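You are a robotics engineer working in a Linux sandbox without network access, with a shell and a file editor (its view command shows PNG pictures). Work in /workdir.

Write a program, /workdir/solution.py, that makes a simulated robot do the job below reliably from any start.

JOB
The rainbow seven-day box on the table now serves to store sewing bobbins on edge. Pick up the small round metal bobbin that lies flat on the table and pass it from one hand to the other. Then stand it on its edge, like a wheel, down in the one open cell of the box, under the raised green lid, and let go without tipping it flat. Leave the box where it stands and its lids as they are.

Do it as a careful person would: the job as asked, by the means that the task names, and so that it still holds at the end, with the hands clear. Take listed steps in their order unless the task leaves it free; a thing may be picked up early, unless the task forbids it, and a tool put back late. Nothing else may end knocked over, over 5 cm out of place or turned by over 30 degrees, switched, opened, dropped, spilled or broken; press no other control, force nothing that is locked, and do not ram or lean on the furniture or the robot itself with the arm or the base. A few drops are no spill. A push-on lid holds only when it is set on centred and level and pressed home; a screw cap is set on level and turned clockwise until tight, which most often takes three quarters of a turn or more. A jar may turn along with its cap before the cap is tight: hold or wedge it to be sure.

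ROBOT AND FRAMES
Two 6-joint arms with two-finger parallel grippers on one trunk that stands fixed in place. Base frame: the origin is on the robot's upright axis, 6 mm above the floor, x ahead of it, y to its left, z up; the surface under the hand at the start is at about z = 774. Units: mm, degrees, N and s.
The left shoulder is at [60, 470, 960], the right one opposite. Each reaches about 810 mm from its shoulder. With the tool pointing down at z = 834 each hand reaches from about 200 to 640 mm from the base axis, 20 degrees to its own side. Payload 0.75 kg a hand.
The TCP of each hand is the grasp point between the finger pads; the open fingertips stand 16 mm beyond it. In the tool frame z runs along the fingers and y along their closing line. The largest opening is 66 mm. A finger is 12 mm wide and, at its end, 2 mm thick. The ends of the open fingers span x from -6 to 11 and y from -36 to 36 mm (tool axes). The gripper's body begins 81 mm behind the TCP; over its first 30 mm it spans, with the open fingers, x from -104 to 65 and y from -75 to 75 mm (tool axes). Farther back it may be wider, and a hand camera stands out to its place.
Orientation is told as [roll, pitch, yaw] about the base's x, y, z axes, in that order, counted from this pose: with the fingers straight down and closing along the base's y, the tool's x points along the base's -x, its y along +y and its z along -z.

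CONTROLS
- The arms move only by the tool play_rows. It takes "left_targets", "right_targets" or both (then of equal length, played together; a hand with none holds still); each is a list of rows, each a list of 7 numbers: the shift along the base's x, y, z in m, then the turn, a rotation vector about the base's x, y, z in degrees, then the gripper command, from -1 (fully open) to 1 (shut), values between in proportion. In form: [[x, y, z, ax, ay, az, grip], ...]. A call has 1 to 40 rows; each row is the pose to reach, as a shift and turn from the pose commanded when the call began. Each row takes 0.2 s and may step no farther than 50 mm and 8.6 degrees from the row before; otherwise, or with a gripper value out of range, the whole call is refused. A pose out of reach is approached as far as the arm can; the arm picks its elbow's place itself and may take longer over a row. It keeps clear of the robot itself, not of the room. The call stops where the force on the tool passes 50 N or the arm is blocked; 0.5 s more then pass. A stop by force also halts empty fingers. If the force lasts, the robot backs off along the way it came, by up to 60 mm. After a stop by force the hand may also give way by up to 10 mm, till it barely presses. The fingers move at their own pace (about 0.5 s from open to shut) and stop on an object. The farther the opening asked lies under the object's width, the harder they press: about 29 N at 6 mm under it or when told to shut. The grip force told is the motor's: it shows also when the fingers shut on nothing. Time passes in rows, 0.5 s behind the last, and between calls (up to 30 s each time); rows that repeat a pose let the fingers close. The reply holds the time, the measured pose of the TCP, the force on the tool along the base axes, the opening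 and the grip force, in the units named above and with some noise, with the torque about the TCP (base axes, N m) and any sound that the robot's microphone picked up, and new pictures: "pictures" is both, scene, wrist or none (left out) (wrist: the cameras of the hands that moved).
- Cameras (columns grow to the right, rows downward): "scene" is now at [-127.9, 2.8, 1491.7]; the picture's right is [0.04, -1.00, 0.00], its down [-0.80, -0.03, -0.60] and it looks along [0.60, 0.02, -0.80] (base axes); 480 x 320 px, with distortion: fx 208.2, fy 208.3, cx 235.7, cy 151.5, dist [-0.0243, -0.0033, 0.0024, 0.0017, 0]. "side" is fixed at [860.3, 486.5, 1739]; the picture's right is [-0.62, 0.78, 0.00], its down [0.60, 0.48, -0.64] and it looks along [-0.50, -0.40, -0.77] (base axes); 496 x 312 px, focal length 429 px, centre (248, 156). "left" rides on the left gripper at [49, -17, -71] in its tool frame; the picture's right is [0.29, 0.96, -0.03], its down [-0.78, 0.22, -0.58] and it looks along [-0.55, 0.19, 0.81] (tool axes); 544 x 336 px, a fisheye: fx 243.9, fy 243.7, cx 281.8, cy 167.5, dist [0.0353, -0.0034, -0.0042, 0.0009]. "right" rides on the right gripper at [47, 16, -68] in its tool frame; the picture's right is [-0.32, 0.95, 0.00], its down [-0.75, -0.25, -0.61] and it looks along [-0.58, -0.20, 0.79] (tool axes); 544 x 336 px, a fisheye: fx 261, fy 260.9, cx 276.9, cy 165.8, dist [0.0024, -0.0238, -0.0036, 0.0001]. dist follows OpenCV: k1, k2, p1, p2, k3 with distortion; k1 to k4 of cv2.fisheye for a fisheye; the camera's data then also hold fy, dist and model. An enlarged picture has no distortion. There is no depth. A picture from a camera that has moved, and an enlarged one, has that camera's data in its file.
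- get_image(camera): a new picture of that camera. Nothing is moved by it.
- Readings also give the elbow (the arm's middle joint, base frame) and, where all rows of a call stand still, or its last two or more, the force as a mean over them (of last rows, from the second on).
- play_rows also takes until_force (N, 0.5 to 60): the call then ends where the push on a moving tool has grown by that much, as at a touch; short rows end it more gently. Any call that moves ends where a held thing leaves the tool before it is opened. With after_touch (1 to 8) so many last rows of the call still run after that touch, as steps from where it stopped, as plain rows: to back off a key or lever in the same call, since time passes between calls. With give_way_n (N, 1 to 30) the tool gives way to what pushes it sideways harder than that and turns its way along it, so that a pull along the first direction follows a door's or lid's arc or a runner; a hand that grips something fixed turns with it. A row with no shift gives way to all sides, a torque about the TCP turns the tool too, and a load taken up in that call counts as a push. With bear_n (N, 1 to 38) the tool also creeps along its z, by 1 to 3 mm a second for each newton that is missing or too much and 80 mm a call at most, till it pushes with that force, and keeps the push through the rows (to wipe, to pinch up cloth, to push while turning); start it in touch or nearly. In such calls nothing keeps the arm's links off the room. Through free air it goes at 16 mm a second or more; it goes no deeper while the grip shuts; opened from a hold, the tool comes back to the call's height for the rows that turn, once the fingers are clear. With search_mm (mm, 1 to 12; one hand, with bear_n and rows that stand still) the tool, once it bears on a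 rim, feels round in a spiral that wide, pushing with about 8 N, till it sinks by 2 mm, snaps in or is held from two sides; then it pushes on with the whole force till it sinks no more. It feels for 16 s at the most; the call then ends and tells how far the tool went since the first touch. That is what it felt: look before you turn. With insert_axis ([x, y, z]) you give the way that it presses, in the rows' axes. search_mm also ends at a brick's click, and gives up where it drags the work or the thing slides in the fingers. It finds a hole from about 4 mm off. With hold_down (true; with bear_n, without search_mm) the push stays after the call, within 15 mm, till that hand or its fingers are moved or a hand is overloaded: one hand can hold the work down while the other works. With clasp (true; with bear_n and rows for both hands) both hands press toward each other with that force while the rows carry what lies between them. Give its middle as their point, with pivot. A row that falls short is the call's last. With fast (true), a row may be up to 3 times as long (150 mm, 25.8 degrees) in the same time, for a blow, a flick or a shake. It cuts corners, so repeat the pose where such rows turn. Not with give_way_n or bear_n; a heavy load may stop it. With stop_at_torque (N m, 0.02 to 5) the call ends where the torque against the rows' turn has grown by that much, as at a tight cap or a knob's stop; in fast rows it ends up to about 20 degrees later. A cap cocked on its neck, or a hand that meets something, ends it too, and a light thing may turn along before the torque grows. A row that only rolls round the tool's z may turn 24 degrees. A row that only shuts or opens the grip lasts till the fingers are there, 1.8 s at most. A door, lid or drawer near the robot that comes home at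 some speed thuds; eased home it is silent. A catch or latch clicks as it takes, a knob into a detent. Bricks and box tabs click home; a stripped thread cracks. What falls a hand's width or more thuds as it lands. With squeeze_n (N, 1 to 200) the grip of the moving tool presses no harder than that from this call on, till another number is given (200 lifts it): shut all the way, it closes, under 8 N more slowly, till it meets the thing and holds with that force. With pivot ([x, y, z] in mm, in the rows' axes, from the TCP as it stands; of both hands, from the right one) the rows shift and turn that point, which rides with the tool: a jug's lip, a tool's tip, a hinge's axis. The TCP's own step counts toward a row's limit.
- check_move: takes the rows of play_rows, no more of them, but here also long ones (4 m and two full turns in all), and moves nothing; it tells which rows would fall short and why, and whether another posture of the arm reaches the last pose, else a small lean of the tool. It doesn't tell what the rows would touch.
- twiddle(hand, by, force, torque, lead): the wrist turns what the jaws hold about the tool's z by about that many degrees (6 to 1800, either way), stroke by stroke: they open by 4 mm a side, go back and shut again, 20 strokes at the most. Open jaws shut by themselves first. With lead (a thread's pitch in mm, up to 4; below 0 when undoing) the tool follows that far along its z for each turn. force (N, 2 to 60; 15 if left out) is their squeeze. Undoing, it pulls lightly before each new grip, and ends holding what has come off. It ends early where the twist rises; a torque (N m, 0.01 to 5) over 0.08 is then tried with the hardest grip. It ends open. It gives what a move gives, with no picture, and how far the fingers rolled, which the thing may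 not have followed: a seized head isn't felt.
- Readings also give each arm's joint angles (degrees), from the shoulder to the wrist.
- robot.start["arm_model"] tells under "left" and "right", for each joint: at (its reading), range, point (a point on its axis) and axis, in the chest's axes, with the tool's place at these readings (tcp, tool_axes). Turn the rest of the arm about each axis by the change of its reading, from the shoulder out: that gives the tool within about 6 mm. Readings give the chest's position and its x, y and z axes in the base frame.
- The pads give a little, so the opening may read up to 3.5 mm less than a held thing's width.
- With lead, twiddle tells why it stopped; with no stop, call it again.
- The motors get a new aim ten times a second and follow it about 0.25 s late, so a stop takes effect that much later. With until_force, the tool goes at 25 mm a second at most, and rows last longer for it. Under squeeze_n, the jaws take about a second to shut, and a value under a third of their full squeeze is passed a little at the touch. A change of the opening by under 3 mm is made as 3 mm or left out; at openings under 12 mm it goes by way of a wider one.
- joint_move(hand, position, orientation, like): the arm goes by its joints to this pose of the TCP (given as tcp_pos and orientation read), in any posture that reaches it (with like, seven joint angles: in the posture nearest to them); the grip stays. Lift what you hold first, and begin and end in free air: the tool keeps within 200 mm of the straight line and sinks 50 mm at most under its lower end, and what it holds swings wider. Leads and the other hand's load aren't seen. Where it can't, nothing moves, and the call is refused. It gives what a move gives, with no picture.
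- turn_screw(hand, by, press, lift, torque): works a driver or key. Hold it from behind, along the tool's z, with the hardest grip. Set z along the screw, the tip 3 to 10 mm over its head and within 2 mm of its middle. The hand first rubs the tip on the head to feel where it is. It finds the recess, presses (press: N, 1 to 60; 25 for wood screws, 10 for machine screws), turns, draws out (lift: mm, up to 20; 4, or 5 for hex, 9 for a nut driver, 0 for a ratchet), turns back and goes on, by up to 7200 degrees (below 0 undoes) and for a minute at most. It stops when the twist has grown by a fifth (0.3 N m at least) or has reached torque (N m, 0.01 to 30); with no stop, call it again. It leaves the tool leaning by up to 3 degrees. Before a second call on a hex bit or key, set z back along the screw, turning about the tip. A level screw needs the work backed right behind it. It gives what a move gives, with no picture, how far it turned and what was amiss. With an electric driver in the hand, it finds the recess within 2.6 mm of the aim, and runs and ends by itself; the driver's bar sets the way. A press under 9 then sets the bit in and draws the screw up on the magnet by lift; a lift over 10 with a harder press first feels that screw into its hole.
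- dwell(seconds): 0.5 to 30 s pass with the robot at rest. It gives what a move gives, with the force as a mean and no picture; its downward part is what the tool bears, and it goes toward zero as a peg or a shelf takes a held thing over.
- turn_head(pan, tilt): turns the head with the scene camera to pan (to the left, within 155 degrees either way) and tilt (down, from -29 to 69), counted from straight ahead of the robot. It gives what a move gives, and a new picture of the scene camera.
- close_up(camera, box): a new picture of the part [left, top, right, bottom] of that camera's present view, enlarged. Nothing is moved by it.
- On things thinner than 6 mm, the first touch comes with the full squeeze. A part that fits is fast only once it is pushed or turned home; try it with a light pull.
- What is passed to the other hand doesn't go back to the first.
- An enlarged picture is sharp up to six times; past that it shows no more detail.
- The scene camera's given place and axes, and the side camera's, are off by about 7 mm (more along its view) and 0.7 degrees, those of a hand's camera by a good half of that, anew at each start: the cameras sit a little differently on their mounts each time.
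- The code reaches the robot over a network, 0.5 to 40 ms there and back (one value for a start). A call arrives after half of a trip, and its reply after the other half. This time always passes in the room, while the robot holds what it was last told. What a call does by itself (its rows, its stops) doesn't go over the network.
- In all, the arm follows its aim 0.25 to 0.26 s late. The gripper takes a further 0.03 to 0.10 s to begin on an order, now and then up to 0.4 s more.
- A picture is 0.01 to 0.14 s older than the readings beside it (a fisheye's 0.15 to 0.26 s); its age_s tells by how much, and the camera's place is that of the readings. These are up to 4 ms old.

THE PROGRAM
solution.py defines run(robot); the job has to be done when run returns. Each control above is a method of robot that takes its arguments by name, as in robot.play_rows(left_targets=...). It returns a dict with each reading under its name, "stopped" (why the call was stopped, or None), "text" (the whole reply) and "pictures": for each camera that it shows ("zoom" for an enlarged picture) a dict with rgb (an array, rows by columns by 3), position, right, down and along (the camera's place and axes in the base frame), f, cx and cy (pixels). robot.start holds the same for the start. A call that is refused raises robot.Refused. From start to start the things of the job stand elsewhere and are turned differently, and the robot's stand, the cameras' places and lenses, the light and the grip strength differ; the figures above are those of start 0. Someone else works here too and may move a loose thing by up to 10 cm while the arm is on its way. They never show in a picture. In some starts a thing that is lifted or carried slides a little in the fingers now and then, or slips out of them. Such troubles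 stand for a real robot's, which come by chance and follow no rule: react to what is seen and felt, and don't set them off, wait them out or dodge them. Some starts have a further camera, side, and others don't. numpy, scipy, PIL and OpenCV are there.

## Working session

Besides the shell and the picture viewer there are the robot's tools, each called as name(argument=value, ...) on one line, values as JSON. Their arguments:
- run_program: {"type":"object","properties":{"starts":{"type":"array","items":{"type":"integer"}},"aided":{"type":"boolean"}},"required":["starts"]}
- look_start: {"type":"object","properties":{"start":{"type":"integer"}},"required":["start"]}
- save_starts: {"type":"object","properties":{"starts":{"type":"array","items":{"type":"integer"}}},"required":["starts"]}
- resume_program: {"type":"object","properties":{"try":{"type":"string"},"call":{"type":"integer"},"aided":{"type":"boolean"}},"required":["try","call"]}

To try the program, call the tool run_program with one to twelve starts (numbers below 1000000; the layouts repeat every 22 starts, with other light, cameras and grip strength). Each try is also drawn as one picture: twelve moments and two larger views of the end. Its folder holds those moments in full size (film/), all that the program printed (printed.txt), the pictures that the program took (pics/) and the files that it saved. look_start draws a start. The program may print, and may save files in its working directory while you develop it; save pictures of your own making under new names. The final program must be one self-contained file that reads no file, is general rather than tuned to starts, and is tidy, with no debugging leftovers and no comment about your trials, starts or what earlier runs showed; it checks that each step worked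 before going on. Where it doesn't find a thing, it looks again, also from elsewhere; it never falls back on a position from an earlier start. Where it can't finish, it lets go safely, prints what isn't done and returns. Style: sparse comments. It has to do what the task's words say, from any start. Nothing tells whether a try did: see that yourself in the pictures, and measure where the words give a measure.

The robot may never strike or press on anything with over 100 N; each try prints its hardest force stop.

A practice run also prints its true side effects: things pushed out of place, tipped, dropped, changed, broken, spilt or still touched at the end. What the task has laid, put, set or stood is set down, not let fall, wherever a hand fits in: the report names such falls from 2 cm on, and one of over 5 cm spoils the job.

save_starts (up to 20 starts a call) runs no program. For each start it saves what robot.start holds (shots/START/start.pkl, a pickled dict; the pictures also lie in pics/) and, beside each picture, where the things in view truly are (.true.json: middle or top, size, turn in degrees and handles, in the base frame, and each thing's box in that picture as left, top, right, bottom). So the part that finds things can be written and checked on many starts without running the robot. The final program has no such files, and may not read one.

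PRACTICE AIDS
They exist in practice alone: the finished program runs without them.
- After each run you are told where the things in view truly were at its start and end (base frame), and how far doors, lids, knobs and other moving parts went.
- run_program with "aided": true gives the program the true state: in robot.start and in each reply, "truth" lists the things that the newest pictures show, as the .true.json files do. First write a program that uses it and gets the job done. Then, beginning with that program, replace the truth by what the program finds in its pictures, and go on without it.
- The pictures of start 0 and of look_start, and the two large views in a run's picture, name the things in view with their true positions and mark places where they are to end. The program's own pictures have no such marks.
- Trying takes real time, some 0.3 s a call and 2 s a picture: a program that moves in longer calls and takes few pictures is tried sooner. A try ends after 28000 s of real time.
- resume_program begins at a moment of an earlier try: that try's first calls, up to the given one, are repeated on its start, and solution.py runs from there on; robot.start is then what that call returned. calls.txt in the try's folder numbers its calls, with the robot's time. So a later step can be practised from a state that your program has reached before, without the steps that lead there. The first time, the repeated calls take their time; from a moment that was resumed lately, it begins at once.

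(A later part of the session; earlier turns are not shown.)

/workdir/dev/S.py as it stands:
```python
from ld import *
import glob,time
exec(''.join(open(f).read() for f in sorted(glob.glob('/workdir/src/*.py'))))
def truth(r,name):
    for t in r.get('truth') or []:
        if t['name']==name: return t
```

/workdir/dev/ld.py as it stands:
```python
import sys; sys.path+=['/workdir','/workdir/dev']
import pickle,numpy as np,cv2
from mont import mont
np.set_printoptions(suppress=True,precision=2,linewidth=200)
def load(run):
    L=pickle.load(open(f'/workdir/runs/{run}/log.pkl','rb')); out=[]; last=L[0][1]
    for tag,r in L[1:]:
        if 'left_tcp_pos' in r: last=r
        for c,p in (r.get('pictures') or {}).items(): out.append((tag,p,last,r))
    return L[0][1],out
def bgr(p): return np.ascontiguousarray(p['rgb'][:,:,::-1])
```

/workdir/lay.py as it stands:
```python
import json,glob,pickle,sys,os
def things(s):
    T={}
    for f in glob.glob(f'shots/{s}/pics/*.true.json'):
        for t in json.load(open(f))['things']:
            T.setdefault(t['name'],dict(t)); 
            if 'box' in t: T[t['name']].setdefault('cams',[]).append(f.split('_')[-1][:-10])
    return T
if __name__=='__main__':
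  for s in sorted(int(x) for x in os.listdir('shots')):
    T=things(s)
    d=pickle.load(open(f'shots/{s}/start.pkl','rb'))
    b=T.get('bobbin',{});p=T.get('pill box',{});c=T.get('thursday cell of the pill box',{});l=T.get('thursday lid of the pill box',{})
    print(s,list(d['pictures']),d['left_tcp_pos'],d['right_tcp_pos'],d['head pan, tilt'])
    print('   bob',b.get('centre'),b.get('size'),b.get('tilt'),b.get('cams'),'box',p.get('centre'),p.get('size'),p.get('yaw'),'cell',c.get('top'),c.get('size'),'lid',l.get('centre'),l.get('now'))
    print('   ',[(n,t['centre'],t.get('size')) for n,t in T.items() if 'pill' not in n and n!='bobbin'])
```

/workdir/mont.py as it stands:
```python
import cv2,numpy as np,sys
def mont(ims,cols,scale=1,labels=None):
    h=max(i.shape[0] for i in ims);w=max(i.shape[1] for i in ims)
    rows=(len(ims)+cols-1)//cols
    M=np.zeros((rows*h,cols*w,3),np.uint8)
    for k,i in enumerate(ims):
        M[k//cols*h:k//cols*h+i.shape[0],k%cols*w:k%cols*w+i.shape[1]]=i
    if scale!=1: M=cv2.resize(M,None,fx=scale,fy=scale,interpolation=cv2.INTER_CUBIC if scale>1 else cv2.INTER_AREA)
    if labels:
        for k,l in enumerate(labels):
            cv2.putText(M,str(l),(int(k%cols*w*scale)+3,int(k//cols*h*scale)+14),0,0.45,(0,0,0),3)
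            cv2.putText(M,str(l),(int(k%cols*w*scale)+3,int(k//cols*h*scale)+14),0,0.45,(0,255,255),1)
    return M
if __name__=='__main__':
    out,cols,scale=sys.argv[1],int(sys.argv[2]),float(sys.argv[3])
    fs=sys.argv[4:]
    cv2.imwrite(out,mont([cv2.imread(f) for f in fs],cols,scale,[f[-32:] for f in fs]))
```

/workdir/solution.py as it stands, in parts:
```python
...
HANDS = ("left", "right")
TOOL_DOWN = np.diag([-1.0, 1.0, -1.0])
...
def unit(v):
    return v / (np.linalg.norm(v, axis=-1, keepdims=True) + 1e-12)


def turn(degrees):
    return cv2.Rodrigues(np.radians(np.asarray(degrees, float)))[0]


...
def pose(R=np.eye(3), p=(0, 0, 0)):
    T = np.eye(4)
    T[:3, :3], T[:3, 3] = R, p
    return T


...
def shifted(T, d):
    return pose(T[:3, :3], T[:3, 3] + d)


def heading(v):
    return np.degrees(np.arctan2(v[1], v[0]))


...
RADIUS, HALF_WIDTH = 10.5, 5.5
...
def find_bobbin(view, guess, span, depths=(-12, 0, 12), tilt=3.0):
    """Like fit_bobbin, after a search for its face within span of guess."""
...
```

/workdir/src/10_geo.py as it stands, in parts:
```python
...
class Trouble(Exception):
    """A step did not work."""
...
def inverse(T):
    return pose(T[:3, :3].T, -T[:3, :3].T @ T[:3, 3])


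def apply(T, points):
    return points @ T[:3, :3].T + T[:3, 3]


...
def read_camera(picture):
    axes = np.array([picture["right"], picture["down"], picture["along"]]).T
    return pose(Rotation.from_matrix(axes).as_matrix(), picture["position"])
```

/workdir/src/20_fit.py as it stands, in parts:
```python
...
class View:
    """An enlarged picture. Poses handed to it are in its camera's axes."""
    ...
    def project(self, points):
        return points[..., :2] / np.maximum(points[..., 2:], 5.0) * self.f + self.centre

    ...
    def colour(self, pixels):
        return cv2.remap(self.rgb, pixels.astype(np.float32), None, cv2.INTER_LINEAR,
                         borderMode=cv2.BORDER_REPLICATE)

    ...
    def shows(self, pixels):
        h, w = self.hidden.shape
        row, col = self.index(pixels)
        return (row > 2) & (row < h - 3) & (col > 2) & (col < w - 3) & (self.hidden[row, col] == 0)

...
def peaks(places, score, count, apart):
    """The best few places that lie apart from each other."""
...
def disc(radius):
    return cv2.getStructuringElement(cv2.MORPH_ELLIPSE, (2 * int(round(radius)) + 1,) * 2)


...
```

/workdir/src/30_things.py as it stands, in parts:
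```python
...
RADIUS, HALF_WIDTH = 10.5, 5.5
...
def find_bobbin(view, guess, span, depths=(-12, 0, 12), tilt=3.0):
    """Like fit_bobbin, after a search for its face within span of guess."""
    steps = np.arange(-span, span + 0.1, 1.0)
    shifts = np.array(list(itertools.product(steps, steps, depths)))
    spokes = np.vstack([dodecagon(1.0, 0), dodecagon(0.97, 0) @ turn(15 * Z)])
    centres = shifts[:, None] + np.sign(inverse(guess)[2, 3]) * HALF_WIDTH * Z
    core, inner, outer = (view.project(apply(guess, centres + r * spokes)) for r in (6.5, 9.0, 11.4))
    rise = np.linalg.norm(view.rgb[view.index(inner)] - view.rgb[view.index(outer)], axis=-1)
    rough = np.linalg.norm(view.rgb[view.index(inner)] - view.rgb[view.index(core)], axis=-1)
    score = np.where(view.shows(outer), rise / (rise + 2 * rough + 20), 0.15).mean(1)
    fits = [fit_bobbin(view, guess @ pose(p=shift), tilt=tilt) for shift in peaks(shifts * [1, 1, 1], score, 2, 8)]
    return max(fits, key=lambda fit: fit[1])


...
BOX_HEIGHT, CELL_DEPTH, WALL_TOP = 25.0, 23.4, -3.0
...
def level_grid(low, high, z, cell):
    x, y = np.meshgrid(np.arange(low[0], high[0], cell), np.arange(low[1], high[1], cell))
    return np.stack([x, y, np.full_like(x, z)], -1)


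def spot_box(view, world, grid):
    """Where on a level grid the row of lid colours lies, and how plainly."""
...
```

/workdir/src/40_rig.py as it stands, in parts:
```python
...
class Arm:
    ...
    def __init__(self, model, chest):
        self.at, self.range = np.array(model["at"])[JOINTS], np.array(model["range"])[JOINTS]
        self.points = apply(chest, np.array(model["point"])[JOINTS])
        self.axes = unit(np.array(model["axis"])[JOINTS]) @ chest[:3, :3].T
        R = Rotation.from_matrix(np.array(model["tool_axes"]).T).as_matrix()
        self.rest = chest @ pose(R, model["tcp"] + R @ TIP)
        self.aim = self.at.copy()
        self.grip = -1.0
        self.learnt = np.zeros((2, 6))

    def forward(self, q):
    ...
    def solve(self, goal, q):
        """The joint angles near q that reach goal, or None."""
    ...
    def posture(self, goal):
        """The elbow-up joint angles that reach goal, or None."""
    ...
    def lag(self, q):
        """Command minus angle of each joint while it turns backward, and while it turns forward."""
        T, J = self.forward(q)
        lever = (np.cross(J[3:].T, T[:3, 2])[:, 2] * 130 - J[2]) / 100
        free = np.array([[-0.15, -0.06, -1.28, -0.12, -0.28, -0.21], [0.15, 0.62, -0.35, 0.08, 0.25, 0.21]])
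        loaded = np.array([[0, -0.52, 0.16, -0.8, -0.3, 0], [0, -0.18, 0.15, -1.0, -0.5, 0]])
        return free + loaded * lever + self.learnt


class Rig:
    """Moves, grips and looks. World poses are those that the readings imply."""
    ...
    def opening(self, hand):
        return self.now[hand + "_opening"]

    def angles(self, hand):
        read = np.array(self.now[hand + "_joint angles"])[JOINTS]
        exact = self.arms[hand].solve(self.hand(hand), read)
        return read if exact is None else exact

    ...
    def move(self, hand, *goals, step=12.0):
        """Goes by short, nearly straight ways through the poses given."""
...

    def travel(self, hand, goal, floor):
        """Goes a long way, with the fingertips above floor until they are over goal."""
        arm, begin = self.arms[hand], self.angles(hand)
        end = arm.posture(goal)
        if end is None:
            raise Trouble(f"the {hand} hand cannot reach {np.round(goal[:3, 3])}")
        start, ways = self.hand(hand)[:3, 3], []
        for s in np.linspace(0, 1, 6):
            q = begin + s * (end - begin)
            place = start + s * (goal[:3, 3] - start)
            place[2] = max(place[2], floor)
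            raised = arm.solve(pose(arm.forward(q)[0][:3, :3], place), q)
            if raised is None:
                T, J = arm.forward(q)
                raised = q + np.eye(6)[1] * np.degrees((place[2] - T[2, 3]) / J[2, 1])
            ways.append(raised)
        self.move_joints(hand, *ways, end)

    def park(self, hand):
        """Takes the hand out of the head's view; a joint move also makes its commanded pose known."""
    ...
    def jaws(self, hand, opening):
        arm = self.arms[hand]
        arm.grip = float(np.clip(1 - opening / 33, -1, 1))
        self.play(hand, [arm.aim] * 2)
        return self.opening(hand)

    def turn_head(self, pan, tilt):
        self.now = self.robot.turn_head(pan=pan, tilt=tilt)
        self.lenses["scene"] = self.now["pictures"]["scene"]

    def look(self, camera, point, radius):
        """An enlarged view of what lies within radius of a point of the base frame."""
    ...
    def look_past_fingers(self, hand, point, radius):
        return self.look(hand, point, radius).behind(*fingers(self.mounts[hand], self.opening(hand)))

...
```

```bash
cd /workdir && sed -i 's/peaks(shifts \* \[1, 1, 1\], score, 2, 8)/peaks(shifts, score, 2, 8)/' src/30_things.py && cat > src/50_survey.py <<'EOF'


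# ---------------------------------------------------------------- the table, seen from the head

TABLE = 774.0  # nominal; grips and the setting down go by the hands' cameras


class Survey:
    CELL = 2.5

    def __init__(self, view, world):
        self.view, self.world = view, world
        self.grid = level_grid((150, -520), (860, 620), TABLE + HALF_WIDTH, self.CELL)
        pixels = view.project(apply(world, self.grid))
        self.rgb, self.shown = view.colour(pixels), view.shows(pixels)
        box, plain = spot_box(view, world, self.grid + (BOX_HEIGHT - HALF_WIDTH) * Z)
        self.box = box if plain > 0.22 else None
        self.bare = self.find_bare()
        self.room = cv2.distanceTransform(self.bare, cv2.DIST_L2, 5) * self.CELL

    def find_bare(self):
        """The largest area whose colour changes only slowly, with specks filled in."""
        lab = cv2.cvtColor(cv2.GaussianBlur(self.rgb, (0, 0), 1) / 255, cv2.COLOR_RGB2Lab)
        edge = np.linalg.norm(cv2.morphologyEx(lab, cv2.MORPH_GRADIENT, disc(2)), axis=-1) > 14
        even = self.shown & (cv2.dilate(edge.astype(np.uint8), disc(4)) == 0) & (lab[..., 0] > 15)
        _, labels, stats, _ = cv2.connectedComponentsWithStats(even.astype(np.uint8))
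        if len(stats) < 2:
            raise Trouble("the table is not in sight")
        bare = (labels == 1 + stats[1:, cv2.CC_STAT_AREA].argmax()).astype(np.uint8)
        return cv2.erode(cv2.dilate(bare, disc(15)), disc(9))

    def specks(self):
        """Places of small things that stand alone, the plainest first."""
        ground = cv2.medianBlur(self.rgb.astype(np.uint8), 25).astype(np.float32)
        odd = np.linalg.norm(np.subtract(*(cv2.cvtColor(c / 255, cv2.COLOR_RGB2Lab) for c in (self.rgb, ground))), axis=-1)
        radius = np.hypot(*np.mgrid[-14:15, -14:15]) * self.CELL
        core, ring = (cv2.filter2D(odd, -1, k / k.sum()) for k in (radius < 11, (radius > 22) & (radius < 34)))
        score = core / (ring + 3) * (cv2.dilate(self.bare, disc(8)) > 0) * self.shown
        self.score = score
        return peaks(self.grid[score > 2], score[score > 2], 3, 40) if score.max() > 2 else []

    def room_at(self, points):
        """How far points are, in plan, from anything that is not bare table."""
        at = np.rint((points - self.grid[0, 0])[..., :2] / self.CELL).astype(int)
        col, row = np.moveaxis(np.clip(at, 0, np.array(self.room.shape[::-1]) - 1), -1, 0)
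        return self.room[row, col]

    def crowding(self, points):
        """Grows as points come near something both in plan and in the picture."""
        eye = inverse(self.world)[:3, 3]
        beyond = eye + (points - eye) * ((TABLE - eye[2]) / (points[:, 2] - eye[2]))[:, None]
        return np.mean(np.clip(1 - self.room_at(points) / 60, 0, 1) * np.clip(1 - self.room_at(beyond) / 30, 0, 1))
EOF
cat > dev/t2.py <<'EOF'
from S import *
ims=[]
for run,tag in [('006_start9','z'),('006_start4','z'),('005_start29','scenez'),('005_start2','scenez'),('005_start5','scenez'),('005_start36','scenez')]:
    st,P=load(run); b=np.array(truth(st,'bobbin')['centre'])
    p=[p for t,p,_,_ in P if t==tag][-1]; t0=time.time()
    s=Survey(View(p),inverse(read_camera(p))); sp=s.specks()
    print(run,[x-b for x in sp],s.score.max(),s.box is not None,time.time()-t0)
    im=s.rgb[:,:,::-1].astype(np.uint8).copy()
    cv2.drawContours(im,cv2.findContours(s.bare,cv2.RETR_LIST,1)[0],-1,(0,255,0),1)
    for x in sp: cv2.circle(im,tuple(int(v) for v in (x-s.grid[0,0])[:2]/s.CELL),10,(255,0,0),1)
    ims.append(np.ascontiguousarray(im.transpose(1,0,2)[::-1,::-1]))
cv2.imwrite('/workdir/v/a.png',mont(ims,3))
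EOF
cd dev && python3 t2.py
```

```text
006_start9 [array([18. , 14.5, -8.5]), array([220.5, 357. ,  -8.5]), array([-162. , -153. ,   -8.5])] 7.1908865 True 0.31290435791015625
006_start4 [array([ 2. ,  1. , -9.5]), array([ 174.5, -346.5,   -9.5]), array([377. , 323.5,  -9.5])] 7.5958376 True 0.22271060943603516
005_start29 [array([ 9.5,  3. , -5.5]), array([194.5, 138. ,  -5.5]), array([ 319.5, -492. ,   -5.5])] 6.8979955 True 0.23619675636291504
005_start2 [array([ 11.5, -11.5, -10.5]), array([-113.5, -239. ,  -10.5]), array([-23.5, 376. , -10.5])] 6.0058193 True 0.1910111904144287
005_start5 [array([-2. ,  1.5, -1.5]), array([103. , 349. ,  -1.5]), array([180.5, 411.5,  -1.5])] 6.66816 True 0.20266056060791016
005_start36 [array([ 17. ,   9.5, -14.5]), array([  82. , -235.5,  -14.5]), array([ 97. , 204.5, -14.5])] 6.648629 True 0.20409584045410156
```

View /workdir/v/a.png

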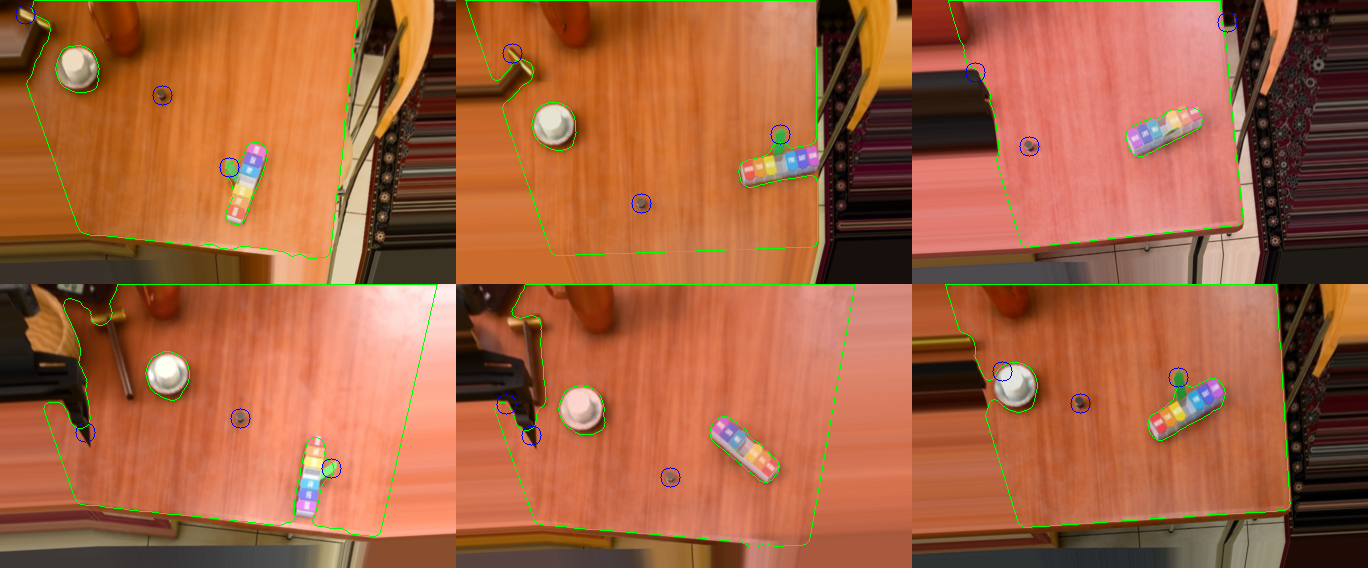

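```bash
cd /workdir && cat > src/50_survey.py <<'EOF'


# ---------------------------------------------------------------- the table, seen from the head

TABLE = 774.0  # nominal; gripping and setting down go by the hands' cameras


def lab(rgb):
    return cv2.cvtColor(rgb.astype(np.float32) / 255, cv2.COLOR_RGB2Lab)


class Survey:
    CELL = 2.5

    def __init__(self, view, world):
        self.view, self.world = view, world
        self.grid = level_grid((150, -520), (860, 620), TABLE + HALF_WIDTH, self.CELL)
        self.pixels = view.project(apply(world, self.grid))
        self.rgb, self.shown = view.colour(self.pixels), view.shows(self.pixels)
        box, plain = spot_box(view, world, self.grid + (BOX_HEIGHT - HALF_WIDTH) * Z)
        self.box = box if plain > 0.22 else None
        self.bare = self.find_bare()
        self.room = cv2.distanceTransform(self.bare, cv2.DIST_L2, 5) * self.CELL

    def find_bare(self):
        """Where the colour is that of a smoothly lit table top; specks are filled in."""
        colour = lab(cv2.GaussianBlur(self.rgb, (0, 0), 1.5))
        x, y = (self.grid[..., 0] - 450) / 300, self.grid[..., 1] / 300
        terms = np.stack([np.ones_like(x), x, y, x * x, x * y, y * y], -1)
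        middle = self.shown & (np.abs(x) < 0.6) & (np.abs(y) < 1)
        bare = self.shown & (np.linalg.norm(colour - np.median(colour[middle], 0), axis=-1) < 12)
        for limit in (11, 11, 11, 14):
            smooth = terms @ np.linalg.lstsq(terms[bare][::7], colour[bare][::7], rcond=None)[0]
            bare = self.shown & (np.linalg.norm((colour - smooth) * [1, 0.7, 0.7], axis=-1) < limit)
        _, labels, stats, _ = cv2.connectedComponentsWithStats((~bare).astype(np.uint8))
        bare |= (stats[:, 2:4].max(1) * self.CELL < 45)[labels]
        bare = cv2.morphologyEx(bare.astype(np.uint8), cv2.MORPH_OPEN, disc(5))
        _, labels, stats, _ = cv2.connectedComponentsWithStats(bare)
        stats[0] = 0
        return bare * (labels == stats[:, cv2.CC_STAT_AREA].argmax())

    def specks(self):
        """Places of small things that stand alone on the table, the plainest first."""
        odd = np.linalg.norm(lab(self.rgb) - lab(cv2.medianBlur(self.rgb.astype(np.uint8), 31)), axis=-1)
        radius = np.hypot(*np.mgrid[-14:15, -14:15]) * self.CELL
        core, ring = radius < 11, (radius > 22) & (radius < 34)
        core = cv2.filter2D(np.minimum(odd, 40), -1, core / core.sum())
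        ring = np.sqrt(np.abs(cv2.filter2D(odd ** 2, -1, ring / ring.sum())))
        score = core / (ring + 3) * (cv2.dilate(self.bare, disc(8)) > 0) * self.shown
        self.score = score
        return peaks(self.grid[score > 1.5], score[score > 1.5], 3, 40) if score.max() > 1.5 else []

    def room_at(self, points):
        """How far points are, in plan, from anything that is not bare table."""
        at = np.rint((points - self.grid[0, 0])[..., :2] / self.CELL).astype(int)
        col, row = np.moveaxis(np.clip(at, 0, np.array(self.room.shape[::-1]) - 1), -1, 0)
        return self.room[row, col]

    def crowding(self, points):
        """Grows as points come near something both in plan and in the picture."""
        eye = inverse(self.world)[:3, 3]
        beyond = eye + (points - eye) * ((TABLE - eye[2]) / (points[:, 2] - eye[2]))[:, None]
        return np.mean(np.clip(1 - self.room_at(points) / 60, 0, 1) * np.clip(1 - self.room_at(beyond) / 30, 0, 1))
EOF
cat > dev/t2.py <<'EOF'
from S import *
import os; os.chdir('/workdir')
from lay import things
ims=[];D=[]
for run,tag in [('006_start9','z'),('006_start4','z'),('005_start29','scenez'),('005_start2','scenez'),('005_start5','scenez'),('005_start36','scenez')]:
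    st,P=load(run); b=np.array(truth(st,'bobbin')['centre'])
    D.append((run,[p for t,p,_,_ in P if t==tag][-1],b))
for k in range(22):
    st=pickle.load(open(f'shots/{k}/start.pkl','rb')); p=dict(st['pictures']['scene'])
    K=np.array([[p['f'],0,p['cx']],[0,p.get('fy',p['f']),p['cy']],[0,0,1]])
    p['rgb']=cv2.resize(cv2.undistort(p['rgb'],K,np.array(p['dist'])),None,fx=2,fy=2,interpolation=cv2.INTER_CUBIC)
    for n in('f','fy','cx','cy'):p[n]*=2
    D.append((k,p,np.array(things(k)['bobbin']['centre'])))
for run,p,b in D:
    s=Survey(View(p),inverse(read_camera(p))); sp=s.specks()
    ix=[tuple(int(v) for v in (x-s.grid[0,0])[:2]/s.CELL) for x in sp]
    print(run,[(round(np.linalg.norm((x-b)[:2])),round(float(s.score[i[1],i[0]]),1)) for x,i in zip(sp,ix)],s.box is not None)
    im=s.rgb[:,:,::-1].astype(np.uint8).copy()
    cv2.drawContours(im,cv2.findContours(s.bare,cv2.RETR_LIST,1)[0],-1,(0,255,0),2)
    for j,i in enumerate(ix): cv2.circle(im,i,12,(255,0,0),3 if j==0 else 1)
    ims.append(np.ascontiguousarray(im.transpose(1,0,2)[::-1,::-1]))
cv2.imwrite('/workdir/v/a.png',mont(ims,5,0.7,[d[0] for d in D]))
EOF
cd dev && python3 t2.py
```

```text
006_start9 [(21, 6.5), (420, 2.8), (333, 2.3)] True
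006_start4 [(2, 6.3), (576, 2.7), (497, 2.2)] True
005_start29 [(10, 5.8), (238, 3.3), (588, 2.3)] True
005_start2 [(16, 5.4), (438, 3.0), (436, 2.5)] True
005_start5 [(2, 6.3), (449, 2.3), (555, 2.1)] True
005_start36 [(19, 5.4), (296, 2.5), (225, 2.0)] True
0 [(27, 4.7), (390, 3.7), (225, 3.3)] True
1 [(17, 5.9), (347, 3.3), (456, 3.2)] True
2 [(20, 4.7), (499, 3.9), (287, 3.0)] True
3 [(11, 4.9), (241, 2.9), (284, 2.9)] True
4 [(2, 6.2), (490, 3.8), (557, 3.6)] True
5 [(2, 5.7), (511, 3.1), (386, 2.7)] True
6 [(25, 4.7), (273, 2.6), (314, 2.3)] True
7 [(13, 5.1), (283, 3.1), (337, 2.8)] True
8 [(13, 5.8), (390, 2.6), (302, 2.5)] True
9 [(21, 5.5), (203, 3.2), (267, 3.2)] True
10 [(10, 5.2), (514, 2.7), (574, 2.3)] True
11 [(426, 3.6), (310, 3.6), (382, 3.3)] True
12 [(10, 5.0), (374, 3.1), (291, 2.9)] True
13 [(10, 4.1), (503, 3.1), (346, 3.0)] True
14 [(34, 4.4), (321, 3.0), (406, 2.7)] True
15 [(11, 6.6), (437, 3.7), (496, 2.5)] True
16 [(16, 4.8), (388, 4.2), (331, 3.0)] True
17 [(13, 4.8), (448, 2.7), (550, 2.5)] True
18 [(10, 4.3), (233, 2.8), (410, 2.7)] True
19 [(17, 5.8), (528, 2.6), (410, 2.5)] True
20 [(17, 5.8), (406, 3.6), (455, 3.3)] True
21 [(8, 5.7), (414, 3.3), (412, 2.7)] True
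```

View /workdir/v/a.png

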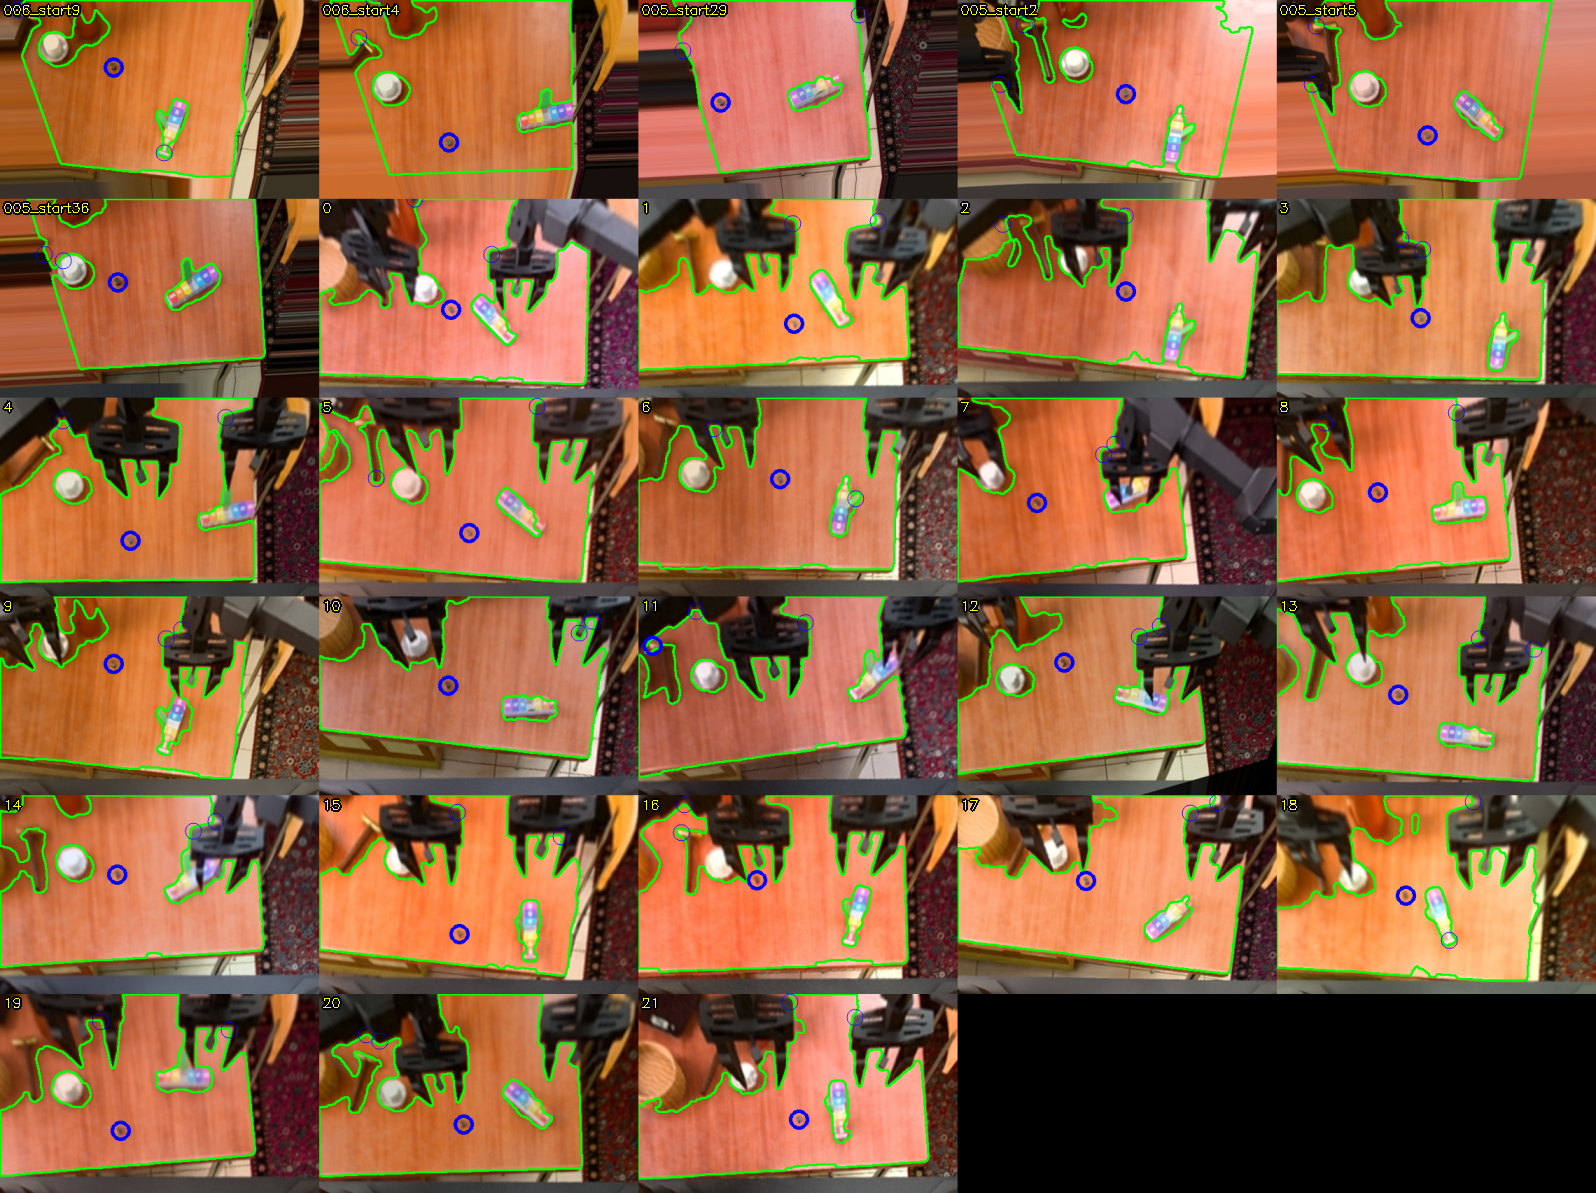

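```bash
cd /workdir && cat > src/60_job.py <<'EOF'


# ---------------------------------------------------------------- the job

BODY = np.array(list(itertools.product((-108, -50, 0, 60), (-75, 0, 75), (-96, -130))), float)
TRAVEL_HEIGHT, HOVER, PASS_HEIGHT = 200.0, 110.0, 120.0


def strain(q):
    """Grows as a posture nears full stretch, a straight wrist or the end of the wrist's roll."""
    return (max(0, 55 - q[2]) / 15) ** 2 + (max(0, 25 - q[4]) / 12) ** 2 + (max(0, abs(q[5]) - 158) / 6) ** 2


class Job:
    def __init__(self, robot):
        self.rig = Rig(robot)
        self.survey = None
        self.calibrated = set()
        self.held = {}  # the bobbin's pose in the hand that has it

    def look_over_table(self):
        rig = self.rig
        for hand in HANDS:
            rig.park(hand)
        rig.turn_head(3, 50)
        self.survey = Survey(rig.look("scene", np.array([480, 40, TABLE]), 560), rig.world("scene"))

    def calibrate(self, hand):
        if hand not in self.calibrated and self.rig.calibrate(hand, (12, 48)):
            self.calibrated.add(hand)
        return hand in self.calibrated

    def free_spot(self):
        """A place between the arms with bare table all round it."""
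        spots = level_grid((330, 30), (481, 181), TABLE, 10).reshape(-1, 3).astype(float)
        off_middle = np.linalg.norm(spots[:, :2] - [400, 90], axis=1)
        return spots[np.argmax(np.minimum(self.survey.room_at(spots), 130) - 0.3 * off_middle)]

    # ------------------------------------------------------------ picking up

    def grip_attitude(self, hand, place, headings):
        """A lean that brings the camera over the bobbin, turned to where there is room."""
        arm, options = self.rig.arms[hand], []
        outward = unit((place - arm.points[1]) * [1, 1, 0])
        for yaw, lean in itertools.product(headings, (20, 25, 30)):
            R = turn(yaw * Z) @ turn(-lean * Y) @ turn(180 * Z) @ TOOL_DOWN
            q = arm.posture(pose(R, place))
            if q is not None and arm.solve(pose(R, place - HOVER * R[:, 2]), q) is not None:
                aside = 1 - outward @ turn(yaw * Z)[:, 0]
                roll = abs(q[5] - self.rig.angles(hand)[5])
                cost = strain(q) + 30 * self.survey.crowding(apply(pose(R, place), BODY))
                options.append((cost + aside + roll / 100 + (lean - 20) / 8, R))
        if not options:
            raise Trouble(f"the {hand} hand cannot reach the bobbin")
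        return min(options, key=lambda option: option[0])[1]

    def see_bobbin(self, hand, guess, span):
        rig = self.rig
        view, world = rig.look_past_fingers(hand, guess[:3, 3], span + 22), rig.world(hand)
        T, share = find_bobbin(view, world @ guess, span)
        print("bobbin", np.round((inverse(world) @ T)[:3, 3], 1), np.round((inverse(world) @ T)[:3, 2], 2), round(share, 2))  # DEV
        if share < 0.45:
            raise Trouble("the bobbin is not where it was seen")
        return inverse(world) @ T

    def pick_up(self, hand, place):
        rig = self.rig
        R = self.grip_attitude(hand, place, range(0, 360, 10))
        rig.travel(hand, pose(R, place - HOVER * R[:, 2]), TABLE + TRAVEL_HEIGHT)
        self.calibrate(hand)
        rig.jaws(hand, 66)
        bobbin = self.see_bobbin(hand, pose(p=place), 45)
        R = self.grip_attitude(hand, bobbin[:3, 3], heading(bobbin[:, 0]) + np.arange(0, 360, 30))
        rig.jaws(hand, 42)
        seat = np.array([-3.0, 0.0, -1.5])
        for back in (55, 22, 0, 0, 0, 0, 0):
            goal = pose(R, bobbin[:3, 3] - R @ (seat + back * Z))
            rig.settle(hand, goal)
            bobbin = self.see_bobbin(hand, pose(turn(heading(bobbin[:, 0]) * Z), bobbin[:3, 3]), 12)
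            off = bobbin[:3, 3] - apply(rig.hand(hand), seat)
            print(" off", np.round(off, 1), np.round(rig.angles(hand)))  # DEV
            if back == 0 and np.hypot(*off[:2]) < 2.5 and abs(off[2]) < 2.5:
                break
        else:
            raise Trouble("the fingers do not settle round the bobbin")
        held = inverse(rig.hand(hand)) @ bobbin
        width = rig.jaws(hand, 0)
        print("width", width, held[:3, 3], held[:3, 2])  # DEV
        rig.look(hand, rig.hand(hand)[:3, 3], 30)  # DEV
        rig.move(hand, shifted(rig.hand(hand), 15 * Z), shifted(rig.hand(hand), -HOVER * R[:, 2]))
        self.held[hand] = held
        self.check_rim_grip(hand)

    def check_rim_grip(self, hand):
        rig = self.rig
        if not 2 * RADIUS - 6 < rig.opening(hand) < 2 * RADIUS + 3:
            raise Trouble(f"the bobbin is not in the {hand} hand")
        view = rig.look_past_fingers(hand, rig.hand(hand)[:3, 3], 30)
        T, share = find_bobbin(view, rig.mounts[hand] @ self.held[hand], 8, depths=(-4, 0, 4), tilt=6)
        self.held[hand] = inverse(rig.mounts[hand]) @ T
        print("held", rig.opening(hand), self.held[hand][:3, 3], self.held[hand][:3, 2], share)  # DEV
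EOF
python3 - <<'EOF'
import re
p='/workdir/src/40_rig.py'; s=open(p).read()
s=s.replace('''        self.learnt = np.zeros((2, 6))
''','').replace(" + self.learnt","")
s=s.replace('''    def travel(self''','''    def settle(self, hand, goal):
        """Goes to goal so that the shoulder, whose friction is great, ends on its way down."""
        q = self.arms[hand].solve(goal, self.angles(hand))
        if q is not None and q[1] < self.angles(hand)[1] - 0.04:
            self.move(hand, shifted(goal, 6 * Z), goal, step=6.0)
        else:
            self.move(hand, goal, step=6.0)

    def travel(self''')
open(p,'w').write(s)
EOF
cat > dev/logwrap.py <<'EOF'


_run = run


def run(robot):
    import pickle, sys, traceback
    np.set_printoptions(suppress=True, precision=2, linewidth=200)
    L = [('start', robot.start)]

    class Log:
        start, Refused = robot.start, robot.Refused

        def __getattr__(self, name):
            def call(**kw):
                try:
                    r = getattr(robot, name)(**kw)
                except robot.Refused as e:
                    L.append((name, {'refused': str(e), 'kw': kw})); print('REFUSED', name, e)
                    raise
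                r['kw'] = kw
                L.append((name, r))
                if r.get('stopped'): print('STOPPED', r['stopped'])
                for line in r.get('text', '').splitlines():
                    if 'sound' in line.lower() or 'heard' in line.lower(): print('SOUND', line)
                return r
            return call

    class Out:
        f = open('out.txt', 'w'); new = True
        def write(self, s):
            if self.new and s.strip(): self.f.write(f'[{len(L) - 1}] ')
            self.f.write(s); self.new = s.endswith('\n')
        def flush(self): self.f.flush()
    old, sys.stdout = sys.stdout, Out()
    try:
        _run(Log())
    except Exception:
        traceback.print_exc(file=sys.stdout)
    finally:
        sys.stdout.flush(); sys.stdout = old
        pickle.dump(L, open('log.pkl', 'wb'))
    print(open('out.txt').read().splitlines()[-1][:150])
EOF
cat > dev/p1.py <<'EOF'


def run(robot):
    job = Job(robot); rig = job.rig
    job.look_over_table()
    sp = job.survey.specks(); spot = job.free_spot(); print(sp, spot)
    rig.travel('right', pose(turn(20*X)@TOOL_DOWN, spot + [0, -40, 130]), TABLE + 200)
    m = rig.mounts['right']; print(job.calibrate('right'), (inverse(m) @ rig.mounts['right'])[:3, 3])
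    rig.park('right')
    job.pick_up('left', sp[0])
    RL = turn(-45 * X) @ turn(90 * Z) @ TOOL_DOWN
    c = spot + PASS_HEIGHT * Z
    rig.travel('left', pose(RL, c), TABLE + 200)
    job.check_rim_grip('left')
    RR = turn(65 * X) @ TOOL_DOWN
    rig.jaws('right', 40)
    rig.travel('right', pose(RR, c - 90 * RR[:, 2]), TABLE + 160)
    for back in (60, 40):
        rig.settle('right', pose(RR, c - back * RR[:, 2]))
        print(rig.hand('right')[:3, 3] - (c - back * RR[:, 2]), rig.angles('right'), rig.angles('left'))
        rig.look('left', rig.hand('right')[:3, 3], 60); rig.look('right', rig.hand('left')[:3, 3], 50)
        rig.look('scene', c, 60)
EOF
cat src/*.py dev/p1.py dev/logwrap.py > solution.py; python3 -c "import solution"
```

```text
(no output)
```

run_program(starts=[9,2], aided=true)

```text
start 9: the program ran to its end; ended at 4 s after 4 calls; force stops 0; side effects: none; picture: runs/007_start9/film.png
truly, at the start (base frame, mm): bobbin middle [602.0, 198.0, 788.0], turned -46.0 degrees; thursday cell of the pill box top [378.0, -8.0, 784.0], turned -19.0 degrees; thursday lid of the pill box middle [390.0, 25.0, 824.0], turned to 125.0 degrees (shut 0.0, open 125.0); wednesday lid of the pill box middle [353.0, 0.0, 807.0], turned to -0.0 degrees (shut 0.0, open 125.0); tuesday lid of the pill box middle [329.0, 9.0, 807.0], turned to -0.0 degrees (shut 0.0, open 125.0); friday lid of the pill box middle [403.0, -17.0, 807.0], turned to -0.0 degrees (shut 0.0, open 125.0); monday lid of the pill box middle [304.0, 17.0, 807.0], turned to -0.0 degrees (shut 0.0, open 125.0); saturday lid of the pill box middle [427.0, -26.0, 807.0], turned to -0.0 degrees (shut 0.0, open 125.0); pill box middle [378.0, -8.0, 794.0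], turned -19.0 degrees; sunday lid of the pill box middle [452.0, -34.0, 807.0], turned to -0.0 degrees (shut 0.0, open 125.0); sugar loaf slice middle [658.0, 400.0, 800.0], turned -123.0 degrees; saucer middle [658.0, 400.0, 791.0], turned -144.0 degrees; copper jug middle [720.0, 294.0, 864.0], turned -9.0 degrees
truly, at the end (base frame, mm): bobbin middle [602.0, 198.0, 788.0], turned -46.0 degrees; thursday cell of the pill box top [378.0, -8.0, 784.0], turned -19.0 degrees; sugar loaf slice middle [658.0, 400.0, 800.0], turned -123.0 degrees
truly, parts that move: thursday lid of the pill box turns from 0 (shut) to 125 (open) degrees: 125 at the start, 125 to 125 on the way, 125 at the end; wednesday lid of the pill box turns from 0 (shut) to 125 (open) degrees: -0 at the start, -0 to -0 on the way, -0 at the end; tuesday lid of the pill box turns from 0 (shut) to 125 (open) degrees: -0 at the start, -0 to -0 on the way, -0 at the end; friday lid of the pill box turns from 0 (shut) to 125 (open) degrees: -0 at the start, -0 to -0 on the way, -0 at the end; monday lid of the pill box turns from 0 (shut) to 125 (open) degrees: -0 at the start, -0 to -0 on the way, -0 at the end; saturday lid of the pill box turns from 0 (shut) to 125 (open) degrees: -0 at the start, -0 to -0 on the way, -0 at the end; sunday lid of the pill box turns from 0 (shut) to 125 (open) degrees: -0 at the start, -0 to -0 on the way, -0 at the end
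<run_path>.Trouble: the right hand cannot reach [390. 140. 904.]

start 2: the program ran to its end; ended at 71 s after 46 calls; force stops 0; side effects: bobbin is still touched; picture: runs/007_start2/film.png
truly, at the start (base frame, mm): bobbin middle [511.0, 29.0, 790.0], turned -105.0 degrees; thursday cell of the pill box top [359.0, -143.0, 786.0], turned 170.0 degrees; thursday lid of the pill box middle [354.0, -177.0, 826.0], turned to 125.0 degrees (shut 0.0, open 125.0); wednesday lid of the pill box middle [385.0, -147.0, 809.0], turned to -0.0 degrees (shut 0.0, open 125.0); tuesday lid of the pill box middle [411.0, -151.0, 809.0], turned to -0.0 degrees (shut 0.0, open 125.0); friday lid of the pill box middle [334.0, -138.0, 809.0], turned to -0.0 degrees (shut 0.0, open 125.0); monday lid of the pill box middle [436.0, -155.0, 809.0], turned to -0.0 degrees (shut 0.0, open 125.0); saturday lid of the pill box middle [308.0, -134.0, 809.0], turned to -0.0 degrees (shut 0.0, open 125.0); pill box middle [359.0, -143.0, 796.0], turned 170.0 degrees; sunday lid of the pill box middle [283.0, -129.0, 809.0], turned to -0.0 degrees (shut 0.0, open 125.0); sugar loaf slice middle [611.0, 206.0, 801.0], turned -95.0 degrees; saucer middle [611.0, 206.0, 793.0], turned -118.0 degrees
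truly, at the end (base frame, mm): bobbin middle [400.0, 91.0, 894.0], turned -165.0 degrees; thursday cell of the pill box top [359.0, -143.0, 786.0], turned 170.0 degrees; wednesday lid of the pill box middle [385.0, -147.0, 809.0], turned to -0.0 degrees (shut 0.0, open 125.0); tuesday lid of the pill box middle [411.0, -151.0, 809.0], turned to -0.0 degrees (shut 0.0, open 125.0); friday lid of the pill box middle [334.0, -138.0, 809.0], turned to -0.0 degrees (shut 0.0, open 125.0); monday lid of the pill box middle [436.0, -155.0, 809.0], turned to -0.0 degrees (shut 0.0, open 125.0); saturday lid of the pill box middle [308.0, -134.0, 809.0], turned to -0.0 degrees (shut 0.0, open 125.0); pill box middle [359.0, -143.0, 796.0], turned 170.0 degrees; sunday lid of the pill box middle [283.0, -129.0, 809.0], turned to -0.0 degrees (shut 0.0, open 125.0); thursday lid of the pill box middle [354.0, -177.0, 826.0], turned to 125.0 degrees (shut 0.0, open 125.0); sugar loaf slice middle [611.0, 206.0, 801.0], turned -95.0 degrees; saucer middle [611.0, 206.0, 793.0], turned -118.0 degrees; sugar hammer middle [660.0, 327.0, 795.0], turned 15.0 degrees; copper jug middle [776.0, 223.0, 866.0], turned -8.0 degrees
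truly, parts that move: thursday lid of the pill box turns from 0 (shut) to 125 (open) degrees: 125 at the start, 125 to 125 on the way, 125 at the end; wednesday lid of the pill box turns from 0 (shut) to 125 (open) degrees: -0 at the start, -0 to -0 on the way, -0 at the end; tuesday lid of the pill box turns from 0 (shut) to 125 (open) degrees: -0 at the start, -0 to -0 on the way, -0 at the end; friday lid of the pill box turns from 0 (shut) to 125 (open) degrees: -0 at the start, -0 to -0 on the way, -0 at the end; monday lid of the pill box turns from 0 (shut) to 125 (open) degrees: -0 at the start, -0 to -0 on the way, -0 at the end; saturday lid of the pill box turns from 0 (shut) to 125 (open) degrees: -0 at the start, -0 to -0 on the way, -0 at the end; sunday lid of the pill box turns from 0 (shut) to 125 (open) degrees: -0 at the start, -0 to -0 on the way, -0 at the end
[43] [1.78 0.34 1.89] [ 43.66  36.33  86.72  89.32  40.79 -22.28] [ 33.49  21.3  104.29  59.52  43.2   82.2 ]
```

```bash
cd /workdir && cat runs/007_start2/out.txt; ls runs/007_start2/pics/*zoom.png | xargs python3 mont.py v/a.png 5 0.58
```

```text
[4] [array([522.5,  17.5, 779.5]), array([770. , 377.5, 779.5]), array([ 395. , -207.5,  779.5])] [400.  90. 774.]
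[10] True [-3.82 -0.13  3.2 ]
[20] bobbin [512.   20.7 794.6] [0.07 0.06 1.  ] 0.83
[23] bobbin [512.   22.4 794.1] [-0.04  0.03  1.  ] 0.79
[23]  off [ 16.5  -9.3 -51.3] [  47.   46.   59.   -6.   55. -163.]
[25] bobbin [511.3  23.6 793.5] [-0.05 -0.02  1.  ] 0.87
[25]  off [  5.6  -2.9 -23.2] [  47.   51.   57.   -6.   53. -163.]
[27] bobbin [510.5  24.1 793.8] [-0.02 -0.06  1.  ] 0.9
[27]  off [-0.8  1.4 -1.3] [  46.   54.   54.   -6.   52. -164.]
[28] width 18.7 [-4.78 -0.76 -0.74] [ 0.35  0.06 -0.93]
[31] held 18.7 [-5.26 -0.57 -1.98] [ 0.47  0.11 -0.88] 0.8773204
[35] held 18.7 [-4.82 -0.1  -1.43] [ 0.3   0.01 -0.95] 0.9876609
[39] [ 0.58 -0.45  2.  ] [ 42.1   33.18  90.52  88.94  42.   -23.09] [ 33.49  21.3  104.29  59.52  43.2   82.2 ]
[43] [1.78 0.34 1.89] [ 43.66  36.33  86.72  89.32  40.79 -22.28] [ 33.49  21.3  104.29  59.52  43.2   82.2 ]
```

View /workdir/v/a.png

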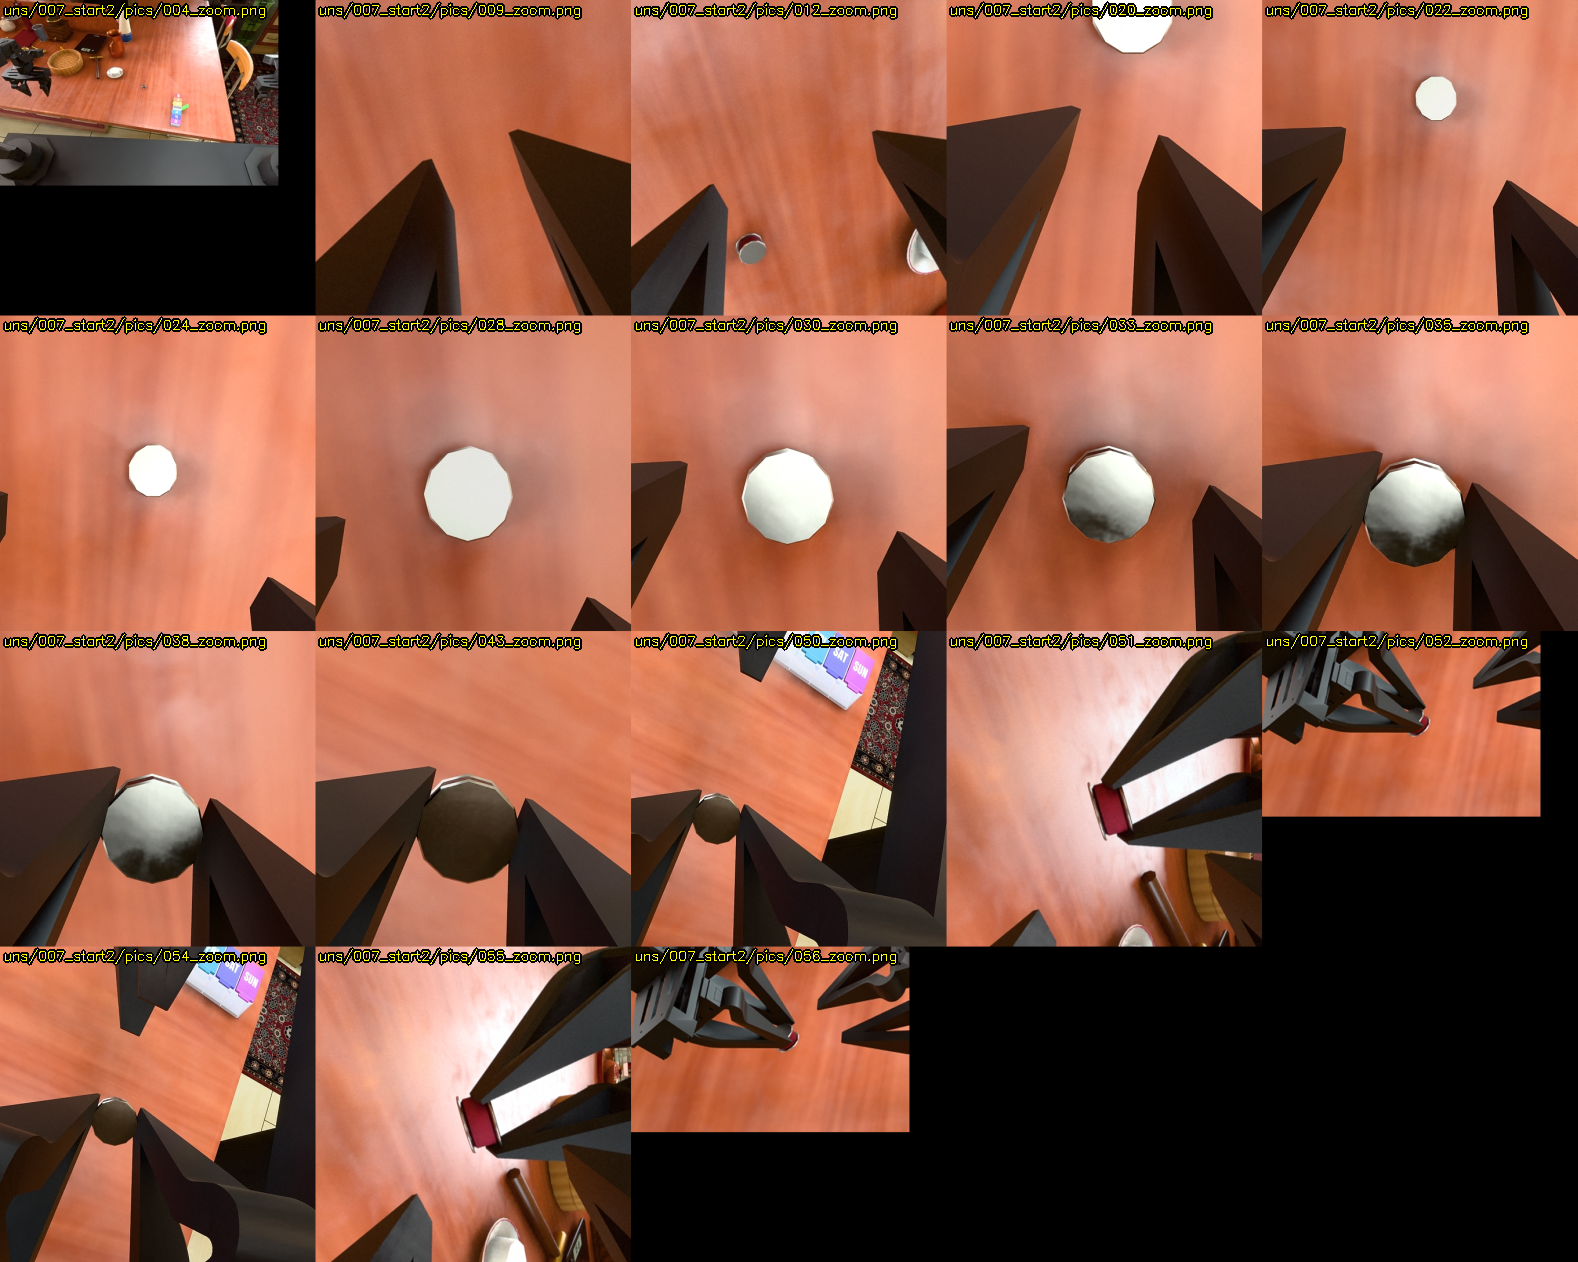

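```bash
cd /workdir && python3 -c "
import cv2,numpy as np
from mont import mont
a=cv2.imread('runs/007_start2/pics/055_zoom.png')[220:400,200:380]
b=cv2.imread('runs/007_start2/pics/043_zoom.png')[210:470,130:390]
c=cv2.imread('runs/007_start2/pics/012_zoom.png')[385:475,160:250]
print(a[85,85,::-1],a[70,80,::-1],a[110,90,::-1],c[28,35,::-1])
cv2.imwrite('v/a.png',mont([cv2.resize(i,(520,520),interpolation=cv2.INTER_CUBIC) for i in (a,b,c)],3))"
```

```text
[144  31  48] [123  22  31] [156  42  63] [73  9 10]
```

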